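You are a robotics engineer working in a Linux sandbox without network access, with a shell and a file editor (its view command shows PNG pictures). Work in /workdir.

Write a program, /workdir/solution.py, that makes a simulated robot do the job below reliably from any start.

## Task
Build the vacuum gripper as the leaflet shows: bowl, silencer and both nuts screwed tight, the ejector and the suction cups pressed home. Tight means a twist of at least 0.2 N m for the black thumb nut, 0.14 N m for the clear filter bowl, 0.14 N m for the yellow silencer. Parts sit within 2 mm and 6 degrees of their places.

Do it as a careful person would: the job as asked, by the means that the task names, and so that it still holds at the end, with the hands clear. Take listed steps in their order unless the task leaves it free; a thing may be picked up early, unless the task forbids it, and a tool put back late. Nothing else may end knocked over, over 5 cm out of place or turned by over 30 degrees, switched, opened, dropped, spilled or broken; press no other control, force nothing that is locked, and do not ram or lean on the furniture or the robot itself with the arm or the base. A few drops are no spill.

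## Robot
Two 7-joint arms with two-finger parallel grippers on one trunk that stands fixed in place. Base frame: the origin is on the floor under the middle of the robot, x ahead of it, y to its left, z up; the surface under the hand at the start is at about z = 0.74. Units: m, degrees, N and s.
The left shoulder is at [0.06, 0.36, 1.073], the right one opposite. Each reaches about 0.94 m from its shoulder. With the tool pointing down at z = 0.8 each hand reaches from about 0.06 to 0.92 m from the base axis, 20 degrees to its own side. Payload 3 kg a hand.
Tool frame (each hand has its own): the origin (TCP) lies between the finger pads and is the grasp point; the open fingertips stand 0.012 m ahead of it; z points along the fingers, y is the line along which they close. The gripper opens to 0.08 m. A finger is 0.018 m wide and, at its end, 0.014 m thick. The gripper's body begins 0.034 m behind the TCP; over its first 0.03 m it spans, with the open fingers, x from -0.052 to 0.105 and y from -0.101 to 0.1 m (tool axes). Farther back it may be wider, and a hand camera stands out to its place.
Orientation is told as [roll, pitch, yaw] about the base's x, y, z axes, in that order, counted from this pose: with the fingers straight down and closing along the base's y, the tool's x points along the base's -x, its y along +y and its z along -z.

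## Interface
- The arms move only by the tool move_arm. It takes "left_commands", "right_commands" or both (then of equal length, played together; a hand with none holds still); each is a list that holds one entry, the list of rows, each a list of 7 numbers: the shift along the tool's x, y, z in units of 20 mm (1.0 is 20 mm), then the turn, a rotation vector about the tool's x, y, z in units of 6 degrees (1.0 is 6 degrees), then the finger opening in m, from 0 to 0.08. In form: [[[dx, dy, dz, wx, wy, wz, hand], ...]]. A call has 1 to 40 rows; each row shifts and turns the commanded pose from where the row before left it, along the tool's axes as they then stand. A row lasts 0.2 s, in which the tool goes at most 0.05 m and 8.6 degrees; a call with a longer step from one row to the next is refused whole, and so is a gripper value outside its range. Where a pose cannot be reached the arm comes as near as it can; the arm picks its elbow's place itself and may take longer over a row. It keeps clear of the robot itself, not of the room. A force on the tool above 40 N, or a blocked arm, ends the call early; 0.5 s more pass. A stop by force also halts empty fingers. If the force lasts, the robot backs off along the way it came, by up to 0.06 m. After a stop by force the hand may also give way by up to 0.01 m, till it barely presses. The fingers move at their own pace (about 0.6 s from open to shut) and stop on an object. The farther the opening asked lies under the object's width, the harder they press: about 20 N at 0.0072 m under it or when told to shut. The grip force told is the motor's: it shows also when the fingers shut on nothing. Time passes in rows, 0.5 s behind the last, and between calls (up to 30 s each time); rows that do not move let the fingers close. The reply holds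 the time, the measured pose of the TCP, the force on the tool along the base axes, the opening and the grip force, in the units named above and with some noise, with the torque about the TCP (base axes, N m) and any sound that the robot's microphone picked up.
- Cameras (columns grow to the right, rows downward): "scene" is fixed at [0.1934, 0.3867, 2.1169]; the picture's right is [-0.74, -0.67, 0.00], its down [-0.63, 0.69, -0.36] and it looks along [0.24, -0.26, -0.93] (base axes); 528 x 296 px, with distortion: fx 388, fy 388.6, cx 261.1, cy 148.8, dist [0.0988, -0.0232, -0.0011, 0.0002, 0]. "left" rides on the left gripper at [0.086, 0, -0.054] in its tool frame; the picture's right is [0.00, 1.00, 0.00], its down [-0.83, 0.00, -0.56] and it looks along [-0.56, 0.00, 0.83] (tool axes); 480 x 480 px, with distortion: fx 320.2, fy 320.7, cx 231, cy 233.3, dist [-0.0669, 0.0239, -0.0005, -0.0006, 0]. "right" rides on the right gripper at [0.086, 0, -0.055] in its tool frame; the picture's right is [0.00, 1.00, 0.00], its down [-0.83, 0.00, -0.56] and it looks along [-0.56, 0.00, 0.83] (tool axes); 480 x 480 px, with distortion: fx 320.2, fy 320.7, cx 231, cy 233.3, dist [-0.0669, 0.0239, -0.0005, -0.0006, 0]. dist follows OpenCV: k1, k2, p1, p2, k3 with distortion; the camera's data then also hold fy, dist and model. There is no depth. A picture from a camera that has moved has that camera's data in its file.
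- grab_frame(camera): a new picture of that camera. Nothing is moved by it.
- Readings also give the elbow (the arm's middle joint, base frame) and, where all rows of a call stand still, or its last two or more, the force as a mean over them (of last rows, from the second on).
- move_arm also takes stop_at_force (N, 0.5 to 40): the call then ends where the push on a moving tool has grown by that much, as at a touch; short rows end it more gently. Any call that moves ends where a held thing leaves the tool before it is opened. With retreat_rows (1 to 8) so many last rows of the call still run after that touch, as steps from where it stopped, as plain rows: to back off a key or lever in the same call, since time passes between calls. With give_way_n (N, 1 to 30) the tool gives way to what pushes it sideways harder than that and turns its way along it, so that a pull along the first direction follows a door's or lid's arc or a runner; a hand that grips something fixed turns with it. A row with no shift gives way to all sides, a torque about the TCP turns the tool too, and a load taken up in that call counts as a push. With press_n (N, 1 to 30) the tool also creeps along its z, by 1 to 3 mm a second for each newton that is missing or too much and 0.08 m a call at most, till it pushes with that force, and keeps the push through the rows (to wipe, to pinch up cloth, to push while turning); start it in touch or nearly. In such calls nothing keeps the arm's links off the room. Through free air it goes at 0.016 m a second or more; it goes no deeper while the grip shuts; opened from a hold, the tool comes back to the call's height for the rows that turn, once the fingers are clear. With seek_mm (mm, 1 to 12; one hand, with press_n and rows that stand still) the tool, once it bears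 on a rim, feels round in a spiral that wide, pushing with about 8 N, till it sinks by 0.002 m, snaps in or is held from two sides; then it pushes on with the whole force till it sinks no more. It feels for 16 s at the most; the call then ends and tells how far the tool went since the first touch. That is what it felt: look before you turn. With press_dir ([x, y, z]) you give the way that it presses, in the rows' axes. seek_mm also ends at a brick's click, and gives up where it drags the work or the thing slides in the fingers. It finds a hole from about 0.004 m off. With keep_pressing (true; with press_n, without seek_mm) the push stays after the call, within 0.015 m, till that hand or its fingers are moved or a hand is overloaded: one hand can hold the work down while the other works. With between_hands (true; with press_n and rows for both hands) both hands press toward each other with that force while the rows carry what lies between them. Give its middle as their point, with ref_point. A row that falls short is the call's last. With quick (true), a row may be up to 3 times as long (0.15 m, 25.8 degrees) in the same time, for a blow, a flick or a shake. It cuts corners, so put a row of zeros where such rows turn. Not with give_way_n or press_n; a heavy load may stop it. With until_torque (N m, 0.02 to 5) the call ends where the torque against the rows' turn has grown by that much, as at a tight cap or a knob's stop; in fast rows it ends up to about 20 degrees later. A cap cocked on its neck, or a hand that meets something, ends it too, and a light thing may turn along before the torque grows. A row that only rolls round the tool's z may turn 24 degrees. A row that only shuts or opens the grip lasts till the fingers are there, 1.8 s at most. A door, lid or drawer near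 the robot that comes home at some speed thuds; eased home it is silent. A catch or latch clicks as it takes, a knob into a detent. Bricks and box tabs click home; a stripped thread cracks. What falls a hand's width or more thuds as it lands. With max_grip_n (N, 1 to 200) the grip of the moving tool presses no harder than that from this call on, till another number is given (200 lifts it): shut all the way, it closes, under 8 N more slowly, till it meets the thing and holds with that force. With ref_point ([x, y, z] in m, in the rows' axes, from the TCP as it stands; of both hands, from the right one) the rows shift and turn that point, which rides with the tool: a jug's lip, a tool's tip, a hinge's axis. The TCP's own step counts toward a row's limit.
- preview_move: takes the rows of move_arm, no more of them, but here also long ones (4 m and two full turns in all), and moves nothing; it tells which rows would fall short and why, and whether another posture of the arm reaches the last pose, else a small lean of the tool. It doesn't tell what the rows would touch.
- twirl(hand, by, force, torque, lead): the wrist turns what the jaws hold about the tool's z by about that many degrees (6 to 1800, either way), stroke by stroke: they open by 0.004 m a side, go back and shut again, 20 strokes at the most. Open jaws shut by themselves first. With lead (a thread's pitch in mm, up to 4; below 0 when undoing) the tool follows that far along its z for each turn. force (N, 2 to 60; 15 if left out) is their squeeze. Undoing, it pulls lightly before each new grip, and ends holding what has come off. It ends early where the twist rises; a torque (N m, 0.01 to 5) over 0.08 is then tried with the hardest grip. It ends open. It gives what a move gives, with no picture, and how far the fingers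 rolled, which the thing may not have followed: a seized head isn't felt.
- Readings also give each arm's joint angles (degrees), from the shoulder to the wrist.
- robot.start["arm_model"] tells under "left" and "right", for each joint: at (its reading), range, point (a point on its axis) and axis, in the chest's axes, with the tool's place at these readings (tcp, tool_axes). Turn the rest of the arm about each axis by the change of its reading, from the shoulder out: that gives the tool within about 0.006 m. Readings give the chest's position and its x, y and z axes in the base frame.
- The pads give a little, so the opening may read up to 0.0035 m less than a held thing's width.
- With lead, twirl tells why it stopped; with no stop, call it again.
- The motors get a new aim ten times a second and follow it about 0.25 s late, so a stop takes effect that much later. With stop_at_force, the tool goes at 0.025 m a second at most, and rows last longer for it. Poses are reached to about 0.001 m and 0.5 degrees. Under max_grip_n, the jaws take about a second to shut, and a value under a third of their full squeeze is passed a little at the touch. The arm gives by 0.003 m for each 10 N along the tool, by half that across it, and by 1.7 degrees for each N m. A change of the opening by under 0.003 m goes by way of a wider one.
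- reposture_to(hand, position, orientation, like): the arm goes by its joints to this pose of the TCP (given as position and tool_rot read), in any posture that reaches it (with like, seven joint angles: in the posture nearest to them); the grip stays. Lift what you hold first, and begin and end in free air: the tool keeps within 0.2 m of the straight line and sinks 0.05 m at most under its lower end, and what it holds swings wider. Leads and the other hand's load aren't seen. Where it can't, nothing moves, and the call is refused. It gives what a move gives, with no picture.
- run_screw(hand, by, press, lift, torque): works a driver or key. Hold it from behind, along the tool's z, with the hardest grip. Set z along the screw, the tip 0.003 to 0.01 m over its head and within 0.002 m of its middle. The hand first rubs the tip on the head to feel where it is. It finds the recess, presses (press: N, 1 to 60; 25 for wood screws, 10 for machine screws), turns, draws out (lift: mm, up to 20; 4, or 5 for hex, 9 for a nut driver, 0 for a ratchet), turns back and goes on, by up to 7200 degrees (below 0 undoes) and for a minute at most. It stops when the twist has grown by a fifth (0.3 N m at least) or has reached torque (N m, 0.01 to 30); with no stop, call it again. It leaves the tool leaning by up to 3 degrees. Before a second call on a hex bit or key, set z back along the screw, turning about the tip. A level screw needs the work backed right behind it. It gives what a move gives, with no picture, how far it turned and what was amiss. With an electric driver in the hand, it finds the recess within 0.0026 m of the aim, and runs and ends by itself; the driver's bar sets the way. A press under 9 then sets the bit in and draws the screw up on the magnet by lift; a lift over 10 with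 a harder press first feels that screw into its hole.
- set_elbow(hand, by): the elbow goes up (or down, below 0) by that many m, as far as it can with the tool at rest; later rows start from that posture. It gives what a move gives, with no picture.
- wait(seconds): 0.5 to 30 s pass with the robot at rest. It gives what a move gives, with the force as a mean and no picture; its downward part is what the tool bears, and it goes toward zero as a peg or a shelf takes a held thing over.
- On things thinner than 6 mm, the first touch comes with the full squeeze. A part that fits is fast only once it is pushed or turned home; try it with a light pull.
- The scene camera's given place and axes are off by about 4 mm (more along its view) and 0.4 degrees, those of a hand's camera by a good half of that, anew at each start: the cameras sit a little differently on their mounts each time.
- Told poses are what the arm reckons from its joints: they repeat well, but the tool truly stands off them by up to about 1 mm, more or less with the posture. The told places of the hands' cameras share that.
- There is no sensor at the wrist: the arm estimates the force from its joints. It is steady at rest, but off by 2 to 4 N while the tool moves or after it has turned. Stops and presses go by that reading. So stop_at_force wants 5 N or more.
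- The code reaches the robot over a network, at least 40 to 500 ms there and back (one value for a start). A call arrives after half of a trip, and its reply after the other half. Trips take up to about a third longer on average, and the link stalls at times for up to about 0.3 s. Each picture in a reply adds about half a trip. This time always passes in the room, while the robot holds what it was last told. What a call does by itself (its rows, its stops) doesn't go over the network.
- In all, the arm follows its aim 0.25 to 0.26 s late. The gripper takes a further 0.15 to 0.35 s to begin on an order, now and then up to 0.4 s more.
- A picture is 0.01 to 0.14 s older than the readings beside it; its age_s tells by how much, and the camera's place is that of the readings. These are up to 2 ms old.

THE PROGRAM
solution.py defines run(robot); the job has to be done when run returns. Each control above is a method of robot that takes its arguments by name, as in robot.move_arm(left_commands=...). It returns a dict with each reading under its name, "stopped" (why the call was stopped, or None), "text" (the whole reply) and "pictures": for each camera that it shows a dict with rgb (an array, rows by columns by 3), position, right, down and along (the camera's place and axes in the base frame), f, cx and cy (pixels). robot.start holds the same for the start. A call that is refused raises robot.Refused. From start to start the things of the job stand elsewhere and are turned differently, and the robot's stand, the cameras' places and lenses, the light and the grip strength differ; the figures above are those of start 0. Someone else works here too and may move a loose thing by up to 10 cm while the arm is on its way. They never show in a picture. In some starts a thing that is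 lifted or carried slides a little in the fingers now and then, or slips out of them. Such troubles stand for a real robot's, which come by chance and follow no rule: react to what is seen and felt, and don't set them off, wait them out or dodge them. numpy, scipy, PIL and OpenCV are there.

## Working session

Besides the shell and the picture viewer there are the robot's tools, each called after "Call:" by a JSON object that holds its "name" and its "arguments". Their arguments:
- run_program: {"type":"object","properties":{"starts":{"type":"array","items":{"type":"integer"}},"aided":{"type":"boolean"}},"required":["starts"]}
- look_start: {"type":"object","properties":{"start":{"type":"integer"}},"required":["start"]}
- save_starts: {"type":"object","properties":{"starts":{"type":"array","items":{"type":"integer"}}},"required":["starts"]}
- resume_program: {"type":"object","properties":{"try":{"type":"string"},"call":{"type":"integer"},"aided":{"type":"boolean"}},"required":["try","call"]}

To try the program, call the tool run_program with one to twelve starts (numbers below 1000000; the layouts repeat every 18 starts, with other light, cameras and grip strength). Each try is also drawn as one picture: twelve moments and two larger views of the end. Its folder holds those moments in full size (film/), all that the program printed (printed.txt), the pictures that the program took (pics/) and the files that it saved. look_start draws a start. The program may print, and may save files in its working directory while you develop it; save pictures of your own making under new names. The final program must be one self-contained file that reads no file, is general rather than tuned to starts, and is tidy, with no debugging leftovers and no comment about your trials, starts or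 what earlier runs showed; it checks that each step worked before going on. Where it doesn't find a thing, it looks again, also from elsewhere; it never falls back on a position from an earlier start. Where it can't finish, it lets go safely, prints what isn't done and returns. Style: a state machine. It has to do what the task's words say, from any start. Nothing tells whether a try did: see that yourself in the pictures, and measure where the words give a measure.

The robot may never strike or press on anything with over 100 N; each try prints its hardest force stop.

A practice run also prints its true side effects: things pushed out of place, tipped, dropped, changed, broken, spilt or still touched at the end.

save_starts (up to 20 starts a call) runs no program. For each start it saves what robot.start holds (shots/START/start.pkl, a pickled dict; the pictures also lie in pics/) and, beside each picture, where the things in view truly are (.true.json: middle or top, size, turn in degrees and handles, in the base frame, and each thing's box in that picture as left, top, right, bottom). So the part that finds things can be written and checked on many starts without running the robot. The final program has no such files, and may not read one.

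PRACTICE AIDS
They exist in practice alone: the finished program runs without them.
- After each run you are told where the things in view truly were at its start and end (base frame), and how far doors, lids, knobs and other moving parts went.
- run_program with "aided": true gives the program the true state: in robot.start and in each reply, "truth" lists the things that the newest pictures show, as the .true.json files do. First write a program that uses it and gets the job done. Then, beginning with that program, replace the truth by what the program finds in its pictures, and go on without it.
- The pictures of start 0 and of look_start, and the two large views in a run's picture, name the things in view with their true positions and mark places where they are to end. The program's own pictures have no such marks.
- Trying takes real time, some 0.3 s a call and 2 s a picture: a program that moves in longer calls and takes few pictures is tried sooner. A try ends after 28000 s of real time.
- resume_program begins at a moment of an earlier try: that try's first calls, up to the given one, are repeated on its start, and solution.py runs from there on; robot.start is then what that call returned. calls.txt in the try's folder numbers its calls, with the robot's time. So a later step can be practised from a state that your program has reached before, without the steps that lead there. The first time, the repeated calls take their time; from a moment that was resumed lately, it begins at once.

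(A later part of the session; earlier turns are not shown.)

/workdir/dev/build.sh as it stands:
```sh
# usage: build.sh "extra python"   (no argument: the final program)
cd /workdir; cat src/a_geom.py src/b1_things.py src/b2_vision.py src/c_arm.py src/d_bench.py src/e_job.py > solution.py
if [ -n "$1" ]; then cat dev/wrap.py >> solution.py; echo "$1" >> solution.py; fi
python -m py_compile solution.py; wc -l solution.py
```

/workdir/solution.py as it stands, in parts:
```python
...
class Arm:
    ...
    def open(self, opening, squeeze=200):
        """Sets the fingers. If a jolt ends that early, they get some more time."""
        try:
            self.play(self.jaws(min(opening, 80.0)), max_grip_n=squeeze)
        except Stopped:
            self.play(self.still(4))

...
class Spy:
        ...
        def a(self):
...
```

```bash
cd /workdir; (timeout 560 python dev/t9.py 18 19 20 21 22 23 24 25 26 > /tmp/a.txt 2>&1 &  timeout 560 python dev/t9.py 27 28 29 30 31 32 33 34 35 > /tmp/b.txt 2>&1; wait); cat /tmp/a.txt /tmp/b.txt; sh dev/build.sh; python -m pyflakes solution.py 2>&1 | head; grep -n "planning" -B3 -A3 solution.py | head -20; grep -n "the job$" -B4 -A2 solution.py
```

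```text
0 n13 place [430.  20.] 90 | L0>-90 R0>90 R0>90 R0>90 L0>0 L0>0 L0>-135 L0>-90 R0>105 R0>75 L0>-105 R0>0 | 6.3 0.8 1.2
1 n13 place [340.  40.] 85 | L0>-95 R0>100 L0>-95 R0>100 L0>-5 L0(11)>-5 L0>-140 L0>-95 L0>175 L0(11)>-5 R0>-170 L-10>-80 | 6.3 5.5 1.3
2 n13 place [420. 110.] 90 | L0>-75 R0>90 L0>-75 R0>105 L0>0 L0>0 L0>-45 L0>-75 R-5(10)>105 R0>75 R0>-165 R0>15 | 6.1 3.2 1.3
3 n13 place [380.  10.] 90 | R0>90 R0>90 R0>90 L0>-90 L0>0 L0>-180 L0>-135 L0>-90 L0>165 L0>-15 R0>-165 R0>15 | 5.5 3.0 1.4
4 n13 place [430.  70.] 90 | L0>-90 L0>-90 R0>90 R0>90 L0>0 L0>0 L0>-45 L0>-75 L0>-180 R0>75 L0>-105 R0>15 | 7.5 0.3 1.3
5 n13 place [500.  70.] 90 | R0>90 R0>90 R-20>90 R-20>90 L0>0 L0>0 L0>-45 L0>-75 R0>105 R0>75 R0>-180 R0>0 | 7.1 0.4 1.1
6 n13 place [330.  30.] 90 | R0>105 R0>105 L0>-90 R0>105 L0>0 L0>0 L0>-135 L0>-90 R0>105 L0>-15 R0>-165 R0>15 | 5.9 4.6 1.3
7 n13 place [470.  20.] 90 | L0>-90 L0>-90 L0>-90 L0>-90 L0>0 L0>0 L0>-135 L0>-75 L0>-180 R-5(10)>75 L-5>-105 R-10>0 | 6.6 0.4 1.3
8 n13 place [ 490. -100.] 105 | R-5>75 L0>-90 L0>-90 L0>-90 L0>-165 L0>15 L0>-120 L0>-90 L0>-180 R0>75 R0>-180 R-25>0 | 5.9 4.8 1.1
9 n13 place [540.  90.] 90 | L0>-75 L0>-75 L0(11)>-75 R0>90 L0>0 L0>0 L0>-45 L0>-75 L0>-180 R0>75 R0>-180 R0>0 | 5.8 0.7 1.2
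10 n13 place [430.  70.] 90 | L0>-90 R0>90 R0>90 R0>90 L0>0 L0>0 L0>-45 L0>-75 R0>105 R0>75 L0>-105 R0>15 | 6.9 0.7 1.2
11 n13 place [550.  80.] 90 | L0>-75 R0>90 R0>90 R0>90 L0>0 L0>0 L0>-45 L0>-75 R0>105 R0>75 R0>-180 R0>0 | 6.1 0.8 1.3
12 n13 place [340. -10.] 90 | R0>90 R0>90 L0>-90 R0>105 L0>0 L0>0 L0>-135 L0>-90 L0>165 R0(10)>75 L0>-105 R0>15 | 5.5 5.9 1.3
13 n13 place [540.  90.] 90 | R0>90 L0>-75 R0>90 R0>90 L0>0 L0>0 L0>-45 L0>-75 L0>-180 R0>75 R0>-180 L0>-60 | 7.2 0.7 1.4
14 n13 place [430. -20.] 90 | L0(11)>-90 R0>90 L0>-90 L0>-90 L0>0 L0>0 L0>-135 L0>-90 R0>105 L-10>0 R0>-180 R-10>0 | 6.2 1.1 1.5
15 n13 place [520.  90.] 90 | R0>90 R0>90 L0>-75 R0>90 L0>0 L0>0 L0(11)>-45 L0>-75 R0>105 R0>75 R0>-180 R0>0 | 5.4 0.9 1.2
16 n13 place [340.  40.] 85 | R0>100 R0>100 R0>100 R0>100 L0>-5 R0>175 L0>-140 L0>-95 R0>100 R0>70 R0>-170 R0>10 | 5.3 3.8 1.3
17 n13 place [550.  80.] 90 | L0>-75 L0>-75 L0>-75 R0>90 L0>0 L0>0 L0>-45 L0>-75 L0>-180 R0>75 R0>-180 R0>0 | 4.6 0.7 1.2
1525 solution.py
python3.13: No module named pyflakes
836-            return self.move(self.rest)
837-        self.aim = self.pose
838-
839:# ---------------------------------------------------------------- planning
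840-
841-TRAVEL = 140.0      # height of the TCP at which a hand and its load clear everything on the table
842-GAP = 10.0          # least room between the work and another thing
1096-            return [up, over, goal]
1097-        first, last = (replace(pose, tilt=min(pose.tilt, 12)) for pose in (up, over))
1098-        return [up, first, drawn_back(first), drawn_back(last), last, over, goal]
1099-
1100:# ---------------------------------------------------------------- the job
1101-
1102-# Where the hands look from: x, z and tilt, then y for the left hand and for the right one.
```

```bash
cd /workdir; python - <<'E'
import re
for i,f in enumerate('a_geom b1_things b2_vision c_arm d_bench e_job'.split()):
    p='src/%s.py'%f; s=open(p).read().strip('\n')+'\n'
    open(p,'w').write(('\n\n' if i else '')+s)
E
sh dev/build.sh; python - <<'E'
import ast,re
s=open('/workdir/solution.py').read(); t=ast.parse(s)
names=[n.name for n in ast.walk(t) if isinstance(n,(ast.FunctionDef,ast.ClassDef))]+[a.asname or a.name for n in ast.walk(t) if isinstance(n,(ast.Import,ast.ImportFrom)) for a in n.names]+[x.id for n in t.body if isinstance(n,ast.Assign) for tt in n.targets for x in ast.walk(tt) if isinstance(x,ast.Name)]
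print([n for n in set(names) if len(re.findall(r'\b%s\b'%n,s))<2])
E
cp solution.py /tmp/clean_v1.py
```

```text
1528 solution.py
[]
```

Call:
{"name": "run_program", "arguments": {"starts": [105,106,107,108,109,110,111,112,113,114,115,116]}}

```text
start 105: the program ran to its end; ended at 1298 s after 590 calls; force stops 0; side effects: none; picture: runs/030_start105/film.png
truly, at the start (base frame, m): silver gripper body middle [0.446, 0.112, 0.766], turned -77.0 degrees; red cross bar middle [0.682, 0.384, 0.753], turned 56.0 degrees; red cross bar middle [0.504, 0.365, 0.753], turned 163.0 degrees; white filter element middle [0.651, -0.181, 0.764], turned -146.0 degrees; black thumb nut middle [0.678, 0.468, 0.748], turned 47.0 degrees; black thumb nut middle [0.642, 0.191, 0.748], turned 111.0 degrees; blue suction cup middle [0.703, -0.044, 0.752], turned -158.0 degrees; blue suction cup middle [0.406, -0.032, 0.752], turned 30.0 degrees; blue suction cup middle [0.457, -0.134, 0.752], turned 158.0 degrees; blue suction cup middle [0.707, -0.116, 0.752], turned 160.0 degrees; red ejector cartridge middle [0.683, 0.109, 0.764], turned 91.0 degrees; clear filter bowl middle [0.488, -0.275, 0.758], turned 96.0 degrees; yellow silencer middle [0.588, -0.14, 0.763], turned 15.0 degrees; black cartridge stand middle [0.555, -0.06, 0.749], turned -90.0 degrees; leaflet middle [0.903, 0.114, 0.873], turned -90.0 degrees
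truly, at the end (base frame, m): silver gripper body middle [0.518, 0.086, 0.766], turned -94.0 degrees; red cross bar middle [0.513, 0.011, 0.783], turned -94.0 degrees; red cross bar middle [0.523, 0.162, 0.783], turned -94.0 degrees; white filter element middle [0.52, 0.11, 0.776], turned -124.0 degrees; black thumb nut middle [0.512, 0.011, 0.788], turned -9.0 degrees; black thumb nut middle [0.524, 0.162, 0.788], turned 103.0 degrees; blue suction cup middle [0.571, 0.006, 0.799], turned -136.0 degrees; blue suction cup middle [0.465, 0.166, 0.799], turned -50.0 degrees; blue suction cup middle [0.581, 0.158, 0.799], turned -87.0 degrees; blue suction cup middle [0.455, 0.015, 0.799], turned 172.0 degrees; clear filter bowl middle [0.52, 0.11, 0.788], turned 104.0 degrees; yellow silencer middle [0.516, 0.062, 0.793], turned 31.0 degrees
Setback in fetch: the silencer is not where it was
The vacuum gripper is built.

start 106: the program ran to its end; ended at 1285 s after 631 calls; force stops 0; side effects: none; picture: runs/030_start106/film.png
truly, at the start (base frame, m): silver gripper body middle [0.673, 0.263, 0.766], turned -4.0 degrees; red cross bar middle [0.653, -0.027, 0.753], turned -176.0 degrees; red cross bar middle [0.443, -0.027, 0.753], turned -158.0 degrees; white filter element middle [0.639, -0.376, 0.764], turned 86.0 degrees; black thumb nut middle [0.51, 0.165, 0.748], turned -161.0 degrees; black thumb nut middle [0.384, 0.258, 0.748], turned -107.0 degrees; blue suction cup middle [0.564, -0.268, 0.752], turned -6.0 degrees; blue suction cup middle [0.596, -0.056, 0.752], turned -158.0 degrees; blue suction cup middle [0.455, -0.213, 0.752], turned 41.0 degrees; blue suction cup middle [0.648, -0.142, 0.752], turned -51.0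 degrees; red ejector cartridge middle [0.537, -0.026, 0.764], turned 159.0 degrees; clear filter bowl middle [0.754, -0.132, 0.758], turned 178.0 degrees; yellow silencer middle [0.685, -0.318, 0.763], turned 130.0 degrees; black cartridge stand middle [0.555, -0.16, 0.749], turned -90.0 degrees; leaflet middle [0.894, -0.019, 0.873], turned -91.0 degrees
truly, at the end (base frame, m): silver gripper body middle [0.525, 0.104, 0.766], turned -93.0 degrees; red cross bar middle [0.522, 0.027, 0.783], turned -93.0 degrees; red cross bar middle [0.53, 0.179, 0.783], turned -93.0 degrees; white filter element middle [0.527, 0.127, 0.776], turned 81.0 degrees; black thumb nut middle [0.521, 0.028, 0.788], turned -51.0 degrees; black thumb nut middle [0.529, 0.179, 0.788], turned -157.0 degrees; blue suction cup middle [0.464, 0.03, 0.799], turned 7.0 degrees; blue suction cup middle [0.472, 0.182, 0.799], turned 123.0 degrees; blue suction cup middle [0.587, 0.177, 0.799], turned 175.0 degrees; blue suction cup middle [0.58, 0.025, 0.799], turned 2.0 degrees; clear filter bowl middle [0.526, 0.128, 0.788], turned -110.0 degrees; yellow silencer middle [0.524, 0.08, 0.793], turned 157.0 degrees; black cartridge stand middle [0.555, -0.16, 0.749], turned -90.0 degrees
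Setback in place_body: stopped in row 20 (left hand): the held thing left the tool; the commanded pose is now the measured one
The vacuum gripper is built.

start 107: the program ran to its end; ended at 1130 s after 559 calls; force stops 0; side effects: none; picture: runs/030_start107/film.png
truly, at the start (base frame, m): silver gripper body middle [0.587, 0.108, 0.766], turned -98.0 degrees; red cross bar middle [0.53, 0.472, 0.753], turned 82.0 degrees; red cross bar middle [0.694, 0.314, 0.753], turned -172.0 degrees; white filter element middle [0.46, 0.12, 0.764], turned 71.0 degrees; black thumb nut middle [0.383, 0.402, 0.748], turned 174.0 degrees; black thumb nut middle [0.57, 0.388, 0.748], turned 55.0 degrees; blue suction cup middle [0.464, -0.053, 0.752], turned -58.0 degrees; blue suction cup middle [0.417, 0.117, 0.752], turned -10.0 degrees; blue suction cup middle [0.669, -0.284, 0.752], turned -86.0 degrees; blue suction cup middle [0.526, -0.335, 0.752], turned 108.0 degrees; red ejector cartridge middle [0.698, 0.067, 0.764], turned 69.0 degrees; clear filter bowl middle [0.684, 0.198, 0.758], turned 126.0 degrees; yellow silencer middle [0.656, -0.132, 0.763], turned 27.0 degrees; black cartridge stand middle [0.555, -0.06, 0.749], turned -90.0 degrees; leaflet middle [0.899, 0.113, 0.873], turned -91.0 degrees
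truly, at the end (base frame, m): silver gripper body middle [0.55, 0.082, 0.766], turned -94.0 degrees; red cross bar middle [0.556, 0.158, 0.783], turned 85.0 degrees; red cross bar middle [0.544, 0.007, 0.783], turned 86.0 degrees; white filter element middle [0.552, 0.106, 0.776], turned 20.0 degrees; black thumb nut middle [0.556, 0.158, 0.788], turned 102.0 degrees; black thumb nut middle [0.544, 0.007, 0.788], turned 19.0 degrees; blue suction cup middle [0.614, 0.154, 0.799], turned 90.0 degrees; blue suction cup middle [0.499, 0.163, 0.799], turned 14.0 degrees; blue suction cup middle [0.602, 0.002, 0.799], turned -23.0 degrees; blue suction cup middle [0.486, 0.011, 0.799], turned 131.0 degrees; clear filter bowl middle [0.552, 0.106, 0.788], turned 106.0 degrees; yellow silencer middle [0.548, 0.058, 0.793], turned 53.0 degrees
Setback in aim: stopped in row 8 (left hand): the held thing left the tool; the commanded pose is now the measured one
The vacuum gripper is built.

start 108: the program ran to its end; ended at 1492 s after 695 calls; force stops 0; side effects: none; picture: runs/030_start108/film.png
truly, at the start (base frame, m): silver gripper body middle [0.589, 0.185, 0.766], turned -89.0 degrees; red cross bar middle [0.542, 0.331, 0.753], turned 78.0 degrees; red cross bar middle [0.679, 0.443, 0.753], turned -176.0 degrees; black thumb nut middle [0.606, 0.461, 0.748], turned 112.0 degrees; black thumb nut middle [0.354, 0.236, 0.748], turned -39.0 degrees; blue suction cup middle [0.508, -0.289, 0.752], turned 179.0 degrees; blue suction cup middle [0.696, 0.26, 0.752], turned -85.0 degrees; blue suction cup middle [0.747, -0.082, 0.752], turned 41.0 degrees; blue suction cup middle [0.557, -0.127, 0.752], turned -106.0 degrees; clear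 filter bowl middle [0.503, -0.104, 0.758], turned -110.0 degrees; yellow silencer middle [0.69, -0.124, 0.763], turned -147.0 degrees; leaflet middle [0.881, 0.168, 0.873], turned -92.0 degrees; black cartridge stand middle [0.555, -0.01, 0.749], turned -90.0 degrees
truly, at the end (base frame, m): silver gripper body middle [0.418, 0.021, 0.766], turned -97.0 degrees; red cross bar middle [0.427, 0.097, 0.783], turned -97.0 degrees; red cross bar middle [0.41, -0.054, 0.783], turned 83.0 degrees; black thumb nut middle [0.409, -0.054, 0.788], turned -5.0 degrees; black thumb nut middle [0.427, 0.097, 0.788], turned -80.0 degrees; blue suction cup middle [0.37, 0.103, 0.799], turned 128.0 degrees; blue suction cup middle [0.352, -0.047, 0.799], turned -33.0 degrees; blue suction cup middle [0.467, -0.061, 0.799], turned 82.0 degrees; blue suction cup middle [0.485, 0.09, 0.799], turned 7.0 degrees; clear filter bowl middle [0.421, 0.045, 0.788], turned -57.0 degrees; yellow silencer middle [0.415, -0.003, 0.793], turned -123.0 degrees
Setback in tighten: row 2 steps farther than a row can; nothing moved
The thumb nut is not home yet
Setback in tighten: row 2 steps farther than a row can; nothing moved
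The thumb nut is not home yet
Setback in fetch: the suction cup is not in the fingers
The vacuum gripper is built.

start 109: the program ran to its end; ended at 1281 s after 641 calls; force stops 0; side effects: none; picture: runs/030_start109/film.png
truly, at the start (base frame, m): silver gripper body middle [0.635, 0.129, 0.766], turned 3.0 degrees; red cross bar middle [0.756, 0.227, 0.753], turned -93.0 degrees; red cross bar middle [0.513, 0.394, 0.753], turned 74.0 degrees; white filter element middle [0.786, 0.084, 0.764], turned 85.0 degrees; black thumb nut middle [0.775, 0.286, 0.748], turned 32.0 degrees; black thumb nut middle [0.734, 0.4, 0.748], turned -91.0 degrees; blue suction cup middle [0.489, 0.114, 0.752], turned 147.0 degrees; blue suction cup middle [0.784, 0.013, 0.752], turned 123.0 degrees; blue suction cup middle [0.494, 0.018, 0.752], turned 107.0 degrees; blue suction cup middle [0.581, -0.165, 0.752], turned -161.0 degrees; red ejector cartridge middle [0.648, 0.011, 0.764], turned 79.0 degrees; clear filter bowl middle [0.411, -0.013, 0.758], turned 45.0 degrees; yellow silencer middle [0.495, -0.178, 0.763], turned -173.0 degrees; black cartridge stand middle [0.605, -0.06, 0.749], turned -90.0 degrees; leaflet middle [0.951, 0.102, 0.873], turned -93.0 degrees
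truly, at the end (base frame, m): silver gripper body middle [0.337, 0.04, 0.766], turned -99.0 degrees; red cross bar middle [0.326, -0.035, 0.783], turned 82.0 degrees; red cross bar middle [0.35, 0.116, 0.783], turned -98.0 degrees; white filter element middle [0.341, 0.064, 0.776], turned 35.0 degrees; black thumb nut middle [0.326, -0.035, 0.788], turned -98.0 degrees; black thumb nut middle [0.349, 0.116, 0.788], turned -161.0 degrees; blue suction cup middle [0.407, 0.107, 0.799], turned 79.0 degrees; blue suction cup middle [0.384, -0.043, 0.799], turned -21.0 degrees; blue suction cup middle [0.292, 0.124, 0.799], turned 114.0 degrees; blue suction cup middle [0.269, -0.026, 0.799], turned -154.0 degrees; clear filter bowl middle [0.341, 0.064, 0.788], turned 52.0 degrees; yellow silencer middle [0.334, 0.017, 0.793], turned -152.0 degrees
Setback in place_body: stopped in row 8 (left hand): the held thing left the tool; the commanded pose is now the measured one
Setback in tighten: row 2 steps farther than a row can; nothing moved
The thumb nut is not home yet
The vacuum gripper is built.

start 110: the program ran to its end; ended at 1201 s after 585 calls; force stops 0; side effects: none; picture: runs/030_start110/film.png
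truly, at the start (base frame, m): silver gripper body middle [0.619, 0.185, 0.766], turned 105.0 degrees; red cross bar middle [0.678, 0.388, 0.753], turned -82.0 degrees; red cross bar middle [0.506, 0.446, 0.753], turned 122.0 degrees; white filter element middle [0.505, 0.139, 0.764], turned -74.0 degrees; black thumb nut middle [0.727, 0.19, 0.748], turned -55.0 degrees; black thumb nut middle [0.615, 0.511, 0.748], turned -97.0 degrees; blue suction cup middle [0.72, -0.209, 0.752], turned -73.0 degrees; blue suction cup middle [0.622, -0.19, 0.752], turned -36.0 degrees; blue suction cup middle [0.798, -0.163, 0.752], turned 96.0 degrees; blue suction cup middle [0.427, -0.032, 0.752], turned -62.0 degrees; red ejector cartridge middle [0.574, 0.017, 0.764], turned -170.0 degrees; clear filter bowl middle [0.425, -0.155, 0.758], turned 134.0 degrees; yellow silencer middle [0.692, -0.015, 0.763], turned -98.0 degrees; black cartridge stand middle [0.555, -0.06, 0.749], turned -90.0 degrees
truly, at the end (base frame, m): silver gripper body middle [0.416, 0.109, 0.766], turned 90.0 degrees; red cross bar middle [0.416, 0.185, 0.783], turned -89.0 degrees; red cross bar middle [0.418, 0.033, 0.783], turned 91.0 degrees; black thumb nut middle [0.416, 0.185, 0.788], turned -148.0 degrees; black thumb nut middle [0.417, 0.033, 0.788], turned -144.0 degrees; blue suction cup middle [0.36, 0.033, 0.799], turned -43.0 degrees; blue suction cup middle [0.358, 0.185, 0.799], turned 142.0 degrees; blue suction cup middle [0.474, 0.186, 0.799], turned -130.0 degrees; blue suction cup middle [0.476, 0.034, 0.799], turned -46.0 degrees; clear filter bowl middle [0.417, 0.085, 0.788], turned 134.0 degrees; yellow silencer middle [0.416, 0.133, 0.793], turned -67.0 degrees
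Setback in fetch: the suction cup is not where it was
The vacuum gripper is built.

start 111: the program ran to its end; ended at 1269 s after 582 calls; force stops 0; side effects: none; picture: runs/030_start111/film.png
truly, at the start (base frame, m): silver gripper body middle [0.573, 0.159, 0.766], turned -97.0 degrees; red cross bar middle [0.706, 0.228, 0.753], turned -146.0 degrees; red cross bar middle [0.591, 0.394, 0.753], turned -142.0 degrees; white filter element middle [0.476, -0.023, 0.764], turned -41.0 degrees; black thumb nut middle [0.349, 0.302, 0.748], turned 142.0 degrees; black thumb nut middle [0.608, 0.034, 0.748], turned -89.0 degrees; blue suction cup middle [0.433, 0.239, 0.752], turned 12.0 degrees; blue suction cup middle [0.648, -0.053, 0.752], turned 82.0 degrees; blue suction cup middle [0.49, 0.027, 0.752], turned 99.0 degrees; blue suction cup middle [0.514, -0.195, 0.752], turned 47.0 degrees; red ejector cartridge middle [0.579, -0.307, 0.764], turned -128.0 degrees; clear filter bowl middle [0.357, -0.116, 0.758], turned -19.0 degrees; yellow silencer middle [0.721, 0.113, 0.763], turned 172.0 degrees; black cartridge stand middle [0.555, -0.06, 0.749], turned -90.0 degrees
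truly, at the end (base frame, m): silver gripper body middle [0.379, 0.009, 0.766], turned -96.0 degrees; red cross bar middle [0.372, -0.067, 0.783], turned -95.0 degrees; red cross bar middle [0.386, 0.084, 0.783], turned 84.0 degrees; black thumb nut middle [0.387, 0.085, 0.788], turned 82.0 degrees; black thumb nut middle [0.372, -0.067, 0.788], turned 161.0 degrees; blue suction cup middle [0.444, 0.079, 0.799], turned -39.0 degrees; blue suction cup middle [0.43, -0.072, 0.799], turned 154.0 degrees; blue suction cup middle [0.329, 0.09, 0.799], turned -161.0 degrees; blue suction cup middle [0.314, -0.061, 0.799], turned 56.0 degrees; clear filter bowl middle [0.382, 0.033, 0.788], turned -24.0 degrees; yellow silencer middle [0.377, -0.015, 0.793], turned 136.0 degrees
Setback in insert: the suction cup does not go on
The vacuum gripper is built.

start 112: the program ran to its end; ended at 1183 s after 623 calls; force stops 0; side effects: none; picture: runs/030_start112/film.png
truly, at the start (base frame, m): silver gripper body middle [0.412, 0.127, 0.766], turned 117.0 degrees; red cross bar middle [0.589, 0.103, 0.753], turned -85.0 degrees; red cross bar middle [0.675, 0.46, 0.753], turned -114.0 degrees; white filter element middle [0.74, 0.007, 0.764], turned 48.0 degrees; black thumb nut middle [0.593, 0.215, 0.748], turned 107.0 degrees; black thumb nut middle [0.765, 0.153, 0.748], turned 15.0 degrees; blue suction cup middle [0.584, 0.037, 0.752], turned 138.0 degrees; blue suction cup middle [0.736, -0.154, 0.752], turned 1.0 degrees; blue suction cup middle [0.505, -0.278, 0.752], turned -53.0 degrees; blue suction cup middle [0.636, 0.031, 0.752], turned -94.0 degrees; red ejector cartridge middle [0.676, -0.016, 0.764], turned -138.0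 degrees; clear filter bowl middle [0.633, 0.28, 0.758], turned -126.0 degrees; yellow silencer middle [0.595, -0.194, 0.763], turned -57.0 degrees; black cartridge stand middle [0.555, -0.06, 0.749], turned -90.0 degrees; leaflet middle [0.908, 0.146, 0.873], turned -92.0 degrees
truly, at the end (base frame, m): silver gripper body middle [0.42, 0.072, 0.766], turned 84.0 degrees; red cross bar middle [0.412, -0.003, 0.783], turned -96.0 degrees; red cross bar middle [0.428, 0.148, 0.783], turned -96.0 degrees; white filter element middle [0.417, 0.048, 0.776], turned 11.0 degrees; black thumb nut middle [0.412, -0.003, 0.788], turned 81.0 degrees; black thumb nut middle [0.428, 0.148, 0.788], turned -67.0 degrees; blue suction cup middle [0.469, -0.009, 0.799], turned -2.0 degrees; blue suction cup middle [0.354, 0.003, 0.799], turned -44.0 degrees; blue suction cup middle [0.486, 0.142, 0.799], turned -130.0 degrees; clear filter bowl middle [0.418, 0.049, 0.788], turned -162.0 degrees; yellow silencer middle [0.423, 0.096, 0.793], turned -18.0 degrees
Setback in place_body: stopped in row 7 (left hand): the held thing left the tool; the commanded pose is now the measured one
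Setback in check: stopped in row 8 (right hand): the arm was blocked (forearm on something outside); the commanded pose is now the measured one
The vacuum gripper is built.

start 113: the program ran to its end; ended at 1171 s after 585 calls; force stops 0; side effects: none; picture: runs/030_start113/film.png
truly, at the start (base frame, m): silver gripper body middle [0.825, 0.224, 0.766], turned -136.0 degrees; red cross bar middle [0.613, 0.342, 0.753], turned -52.0 degrees; red cross bar middle [0.673, 0.162, 0.753], turned -9.0 degrees; white filter element middle [0.653, -0.169, 0.764], turned -18.0 degrees; black thumb nut middle [0.779, 0.455, 0.748], turned -117.0 degrees; black thumb nut middle [0.732, 0.406, 0.748], turned -99.0 degrees; blue suction cup middle [0.616, -0.053, 0.752], turned -147.0 degrees; blue suction cup middle [0.74, -0.185, 0.752], turned 107.0 degrees; blue suction cup middle [0.575, -0.133, 0.752], turned 11.0 degrees; blue suction cup middle [0.783, -0.257, 0.752], turned -154.0 degrees; red ejector cartridge middle [0.894, -0.266, 0.764], turned -91.0 degrees; clear filter bowl middle [0.731, -0.026, 0.758], turned -92.0 degrees; yellow silencer middle [0.819, -0.004, 0.763], turned 27.0 degrees; black cartridge stand middle [0.705, -0.11, 0.749], turned -90.0 degrees
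truly, at the end (base frame, m): silver gripper body middle [0.499, 0.074, 0.766], turned -92.0 degrees; red cross bar middle [0.497, -0.002, 0.783], turned -92.0 degrees; red cross bar middle [0.501, 0.15, 0.783], turned 89.0 degrees; black thumb nut middle [0.497, -0.002, 0.788], turned -161.0 degrees; black thumb nut middle [0.501, 0.15, 0.788], turned -166.0 degrees; blue suction cup middle [0.443, 0.151, 0.799], turned 123.0 degrees; blue suction cup middle [0.439, 0.0, 0.799], turned 120.0 degrees; blue suction cup middle [0.559, 0.148, 0.799], turned 115.0 degrees; blue suction cup middle [0.555, -0.004, 0.799], turned -48.0 degrees; clear filter bowl middle [0.499, 0.098, 0.788], turned -79.0 degrees; yellow silencer middle [0.498, 0.05, 0.793], turned 70.0 degrees
Setback in insert: the suction cup does not go on
The vacuum gripper is built.

start 114: the program ran to its end; ended at 302 s after 153 calls; force stops 0; side effects: grip body is still touched; picture: runs/030_start114/film.png
truly, at the start (base frame, m): silver gripper body middle [0.608, 0.141, 0.766], turned 91.0 degrees; red cross bar middle [0.549, 0.342, 0.753], turned -74.0 degrees; red cross bar middle [0.697, 0.379, 0.753], turned 33.0 degrees; white filter element middle [0.514, -0.194, 0.764], turned -9.0 degrees; black thumb nut middle [0.48, 0.446, 0.748], turned 178.0 degrees; black thumb nut middle [0.69, 0.144, 0.748], turned -26.0 degrees; blue suction cup middle [0.61, -0.238, 0.752], turned -162.0 degrees; blue suction cup middle [0.699, -0.004, 0.752], turned -120.0 degrees; blue suction cup middle [0.466, 0.103, 0.752], turned 162.0 degrees; blue suction cup middle [0.437, -0.007, 0.752], turned -157.0 degrees; red ejector cartridge middle [0.734, 0.252,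 0.764], turned 115.0 degrees; clear filter bowl middle [0.651, -0.138, 0.758], turned -150.0 degrees; yellow silencer middle [0.687, -0.268, 0.763], turned 119.0 degrees; leaflet middle [0.884, 0.033, 0.873], turned -85.0 degrees; black cartridge stand middle [0.555, -0.06, 0.749], turned -90.0 degrees
truly, at the end (base frame, m): silver gripper body middle [0.373, 0.44, 0.988], turned -179.0 degrees; red cross bar middle [0.549, 0.342, 0.753], turned -74.0 degrees; red cross bar middle [0.697, 0.379, 0.753], turned 33.0 degrees; white filter element middle [0.389, 0.441, 0.967], turned 97.0 degrees; black thumb nut middle [0.48, 0.446, 0.748], turned 178.0 degrees; black thumb nut middle [0.69, 0.144, 0.748], turned -26.0 degrees; blue suction cup middle [0.61, -0.238, 0.752], turned -162.0 degrees; blue suction cup middle [0.699, -0.004, 0.752], turned -120.0 degrees; blue suction cup middle [0.466, 0.103, 0.752], turned 162.0 degrees; blue suction cup middle [0.437, -0.007, 0.752], turned -157.0 degrees; red ejector cartridge middle [0.734, 0.252, 0.764], turned 115.0 degrees; clear filter bowl middle [0.401, 0.441, 0.971], turned -14.0 degrees; yellow silencer middle [0.687, -0.268, 0.763], turned 119.0 degrees
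Setback in tighten: row 2 steps farther than a row can; nothing moved
Setback in recover: row 6 (row 6: the arm would meet the other arm; short by 0.011 m and 0.0 degrees)
Setback in recover: row 1 (row 1: the arm would meet the other arm; short by 0.008 m and 0.0 degrees)
Setback in recover: row 1 (row 1: the arm would meet the other arm; short by 0.008 m and 0.0 degrees)
Setback in recover: row 1 (row 1: the arm would meet the other arm; short by 0.008 m and 0.0 degrees)
Setback in recover: row 1 (row 1: the arm would meet the other arm; short by 0.008 m and 0.0 degrees)
Setback in recover: row 1 (row 1: the arm would meet the other arm; short by 0.008 m and 0.0 degrees)
Setback in recover: row 1 (row 1: the arm would meet the other arm; short by 0.008 m and 0.0 degrees)
Setback in recover: row 1 (row 1: the arm would meet the other arm; short by 0.008 m and 0.0 degrees)
Setback in recover: row 1 (row 1: the arm would meet the other arm; short by 0.008 m and 0.0 degrees)
Setback in recover: row 1 (row 1: the arm would meet the other arm; short by 0.008 m and 0.0 degrees)
Setback in recover: row 1 (row 1: the arm would meet the other arm; short by 0.008 m and 0.0 degrees)
Setback in recover: row 1 (row 1: the arm would meet the other arm; short by 0.008 m and 0.0 degrees)
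Not done: filter bowl, ejector, silencer, cross bar, cross bar, thumb nut, thumb nut, suction cup, suction cup, suction cup, suction cup.

start 115: the program ran to its end; ended at 1626 s after 823 calls; force stops 0; side effects: none; picture: runs/030_start115/film.png
truly, at the start (base frame, m): silver gripper body middle [0.635, 0.188, 0.766], turned -98.0 degrees; red cross bar middle [0.449, 0.382, 0.753], turned -101.0 degrees; red cross bar middle [0.745, 0.448, 0.753], turned 39.0 degrees; white filter element middle [0.535, 0.302, 0.764], turned 48.0 degrees; black thumb nut middle [0.618, 0.399, 0.748], turned 54.0 degrees; black thumb nut middle [0.552, 0.444, 0.748], turned -167.0 degrees; blue suction cup middle [0.525, 0.162, 0.752], turned -47.0 degrees; blue suction cup middle [0.813, 0.155, 0.752], turned -160.0 degrees; blue suction cup middle [0.799, -0.031, 0.752], turned 91.0 degrees; blue suction cup middle [0.628, -0.069, 0.752], turned -92.0 degrees; red ejector cartridge middle [0.716, 0.323, 0.764], turned 28.0 degrees; clear filter bowl middle [0.502, 0.258, 0.758], turned -44.0 degrees; yellow silencer middle [0.789, 0.213, 0.763], turned 73.0 degrees; black cartridge stand middle [0.605, -0.01, 0.749], turned -90.0 degrees
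truly, at the end (base frame, m): silver gripper body middle [0.471, 0.021, 0.766], turned -96.0 degrees; red cross bar middle [0.479, 0.096, 0.783], turned -97.0 degrees; red cross bar middle [0.463, -0.055, 0.783], turned -96.0 degrees; white filter element middle [0.474, 0.045, 0.776], turned 6.0 degrees; black thumb nut middle [0.463, -0.055, 0.788], turned 21.0 degrees; black thumb nut middle [0.479, 0.096, 0.788], turned 101.0 degrees; blue suction cup middle [0.421, 0.103, 0.799], turned -39.0 degrees; blue suction cup middle [0.405, -0.049, 0.799], turned -151.0 degrees; blue suction cup middle [0.521, -0.061, 0.799], turned 146.0 degrees; blue suction cup middle [0.536, 0.09, 0.799], turned -8.0 degrees; clear filter bowl middle [0.474, 0.045, 0.788], turned -80.0 degrees; yellow silencer middle [0.469, -0.003, 0.793], turned 21.0 degrees
Setback in tighten: row 2 steps farther than a row can; nothing moved
The thumb nut is not home yet
The thumb nut is not home yet
The thumb nut is not home yet
The vacuum gripper is built.

start 116: the program ran to its end; ended at 1150 s after 590 calls; force stops 0; side effects: none; picture: runs/030_start116/film.png
truly, at the start (base frame, m): silver gripper body middle [0.735, 0.154, 0.766], turned 78.0 degrees; red cross bar middle [0.661, 0.354, 0.753], turned -176.0 degrees; red cross bar middle [0.472, 0.341, 0.753], turned 177.0 degrees; white filter element middle [0.797, -0.075, 0.764], turned -170.0 degrees; black thumb nut middle [0.777, 0.492, 0.748], turned -29.0 degrees; blue suction cup middle [0.453, -0.259, 0.752], turned 98.0 degrees; blue suction cup middle [0.404, 0.016, 0.752], turned 67.0 degrees; blue suction cup middle [0.851, -0.058, 0.752], turned 49.0 degrees; blue suction cup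 middle [0.658, -0.095, 0.752], turned 20.0 degrees; red ejector cartridge middle [0.623, 0.124, 0.764], turned 28.0 degrees; clear filter bowl middle [0.57, 0.182, 0.758], turned -149.0 degrees; yellow silencer middle [0.619, 0.068, 0.763], turned 110.0 degrees; black cartridge stand middle [0.605, -0.01, 0.749], turned -90.0 degrees; leaflet middle [0.934, 0.22, 0.873], turned -84.0 degrees
truly, at the end (base frame, m): silver gripper body middle [0.486, -0.097, 0.766], turned 103.0 degrees; red cross bar middle [0.469, -0.023, 0.783], turned -77.0 degrees; red cross bar middle [0.502, -0.172, 0.783], turned 103.0 degrees; white filter element middle [0.491, -0.12, 0.776], turned -156.0 degrees; black thumb nut middle [0.469, -0.023, 0.788], turned -105.0 degrees; black thumb nut middle [0.502, -0.171, 0.788], turned -152.0 degrees; blue suction cup middle [0.559, -0.159, 0.799], turned 151.0 degrees; blue suction cup middle [0.446, -0.184, 0.799], turned 110.0 degrees; blue suction cup middle [0.413, -0.036, 0.799], turned 16.0 degrees; blue suction cup middle [0.526, -0.01, 0.799], turned 122.0 degrees; clear filter bowl middle [0.491, -0.121, 0.788], turned 179.0 degrees; yellow silencer middle [0.48, -0.074, 0.793], turned 93.0 degrees
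Setback in aim: stopped in row 20 (left hand): the held thing left the tool; the commanded pose is now the measured one
Setback in check: the cross bar is not on the work
The vacuum gripper is built.
```

```bash
cd /workdir; ls runs/030_start114; head -c 600 runs/030_start114/calls.txt; echo; tail -42 runs/030_start114/calls.txt | cut -c1-330
```

```text
calls.txt
film
film.png
pics
printed.txt
solution.py
1 1.8 s move_arm
2 2.8 s reposture_to
3 6.5 s move_arm
4 6.7 s grab_frame
5 9.7 s move_arm
6 9.9 s grab_frame
7 12.3 s move_arm
8 12.5 s grab_frame
9 15.2 s move_arm
10 15.3 s grab_frame
11 18.6 s move_arm
12 18.8 s grab_frame
13 21.4 s move_arm
14 21.6 s grab_frame
15 24.6 s move_arm
16 26.5 s reposture_to
17 28.6 s move_arm
18 28.8 s grab_frame
19 31.9 s move_arm
20 32.0 s grab_frame
21 34.5 s move_arm
22 34.6 s grab_frame
23 37.1 s move_arm
24 37.2 s grab_frame
25 40.3 s move_arm
26 40.5 s grab_frame
27 42.9 s move_arm
28 43.1 s grab_frame
29 55.4 s reposture_to
30 59.9 s move_arm
31 60.1 s
111 251.2 s move_arm
112 252.4 s move_arm
113 254.8 s move_arm
114 256.1 s move_arm
115 257.6 s move_arm
116 259.0 s move_arm
117 259.9 s move_arm
118 261.2 s move_arm
119 262.5 s move_arm
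120 263.8 s move_arm
121 264.9 s move_arm
122 266.4 s move_arm
123 267.9 s move_arm
124 269.8 s move_arm
125 271.1 s move_arm
126 272.1 s move_arm
127 273.1 s move_arm
128 274.0 s move_arm
129 275.1 s move_arm
130 276.0 s move_arm
131 277.1 s move_arm
132 278.1 s move_arm
133 278.9 s move_arm
134 279.8 s move_arm
135 280.8 s move_arm
136 281.7 s move_arm
137 282.6 s move_arm
138 283.5 s move_arm
139 284.4 s move_arm
140 285.3 s move_arm
141 286.2 s move_arm
142 287.1 s move_arm
143 288.0 s move_arm
144 288.9 s move_arm
145 289.8 s move_arm
146 290.7 s move_arm
147 291.6 s move_arm
148 292.5 s move_arm
149 294.2 s move_arm
150 297.4 s reposture_to
151 299.0 s move_arm
152 301.6 s reposture_to
```

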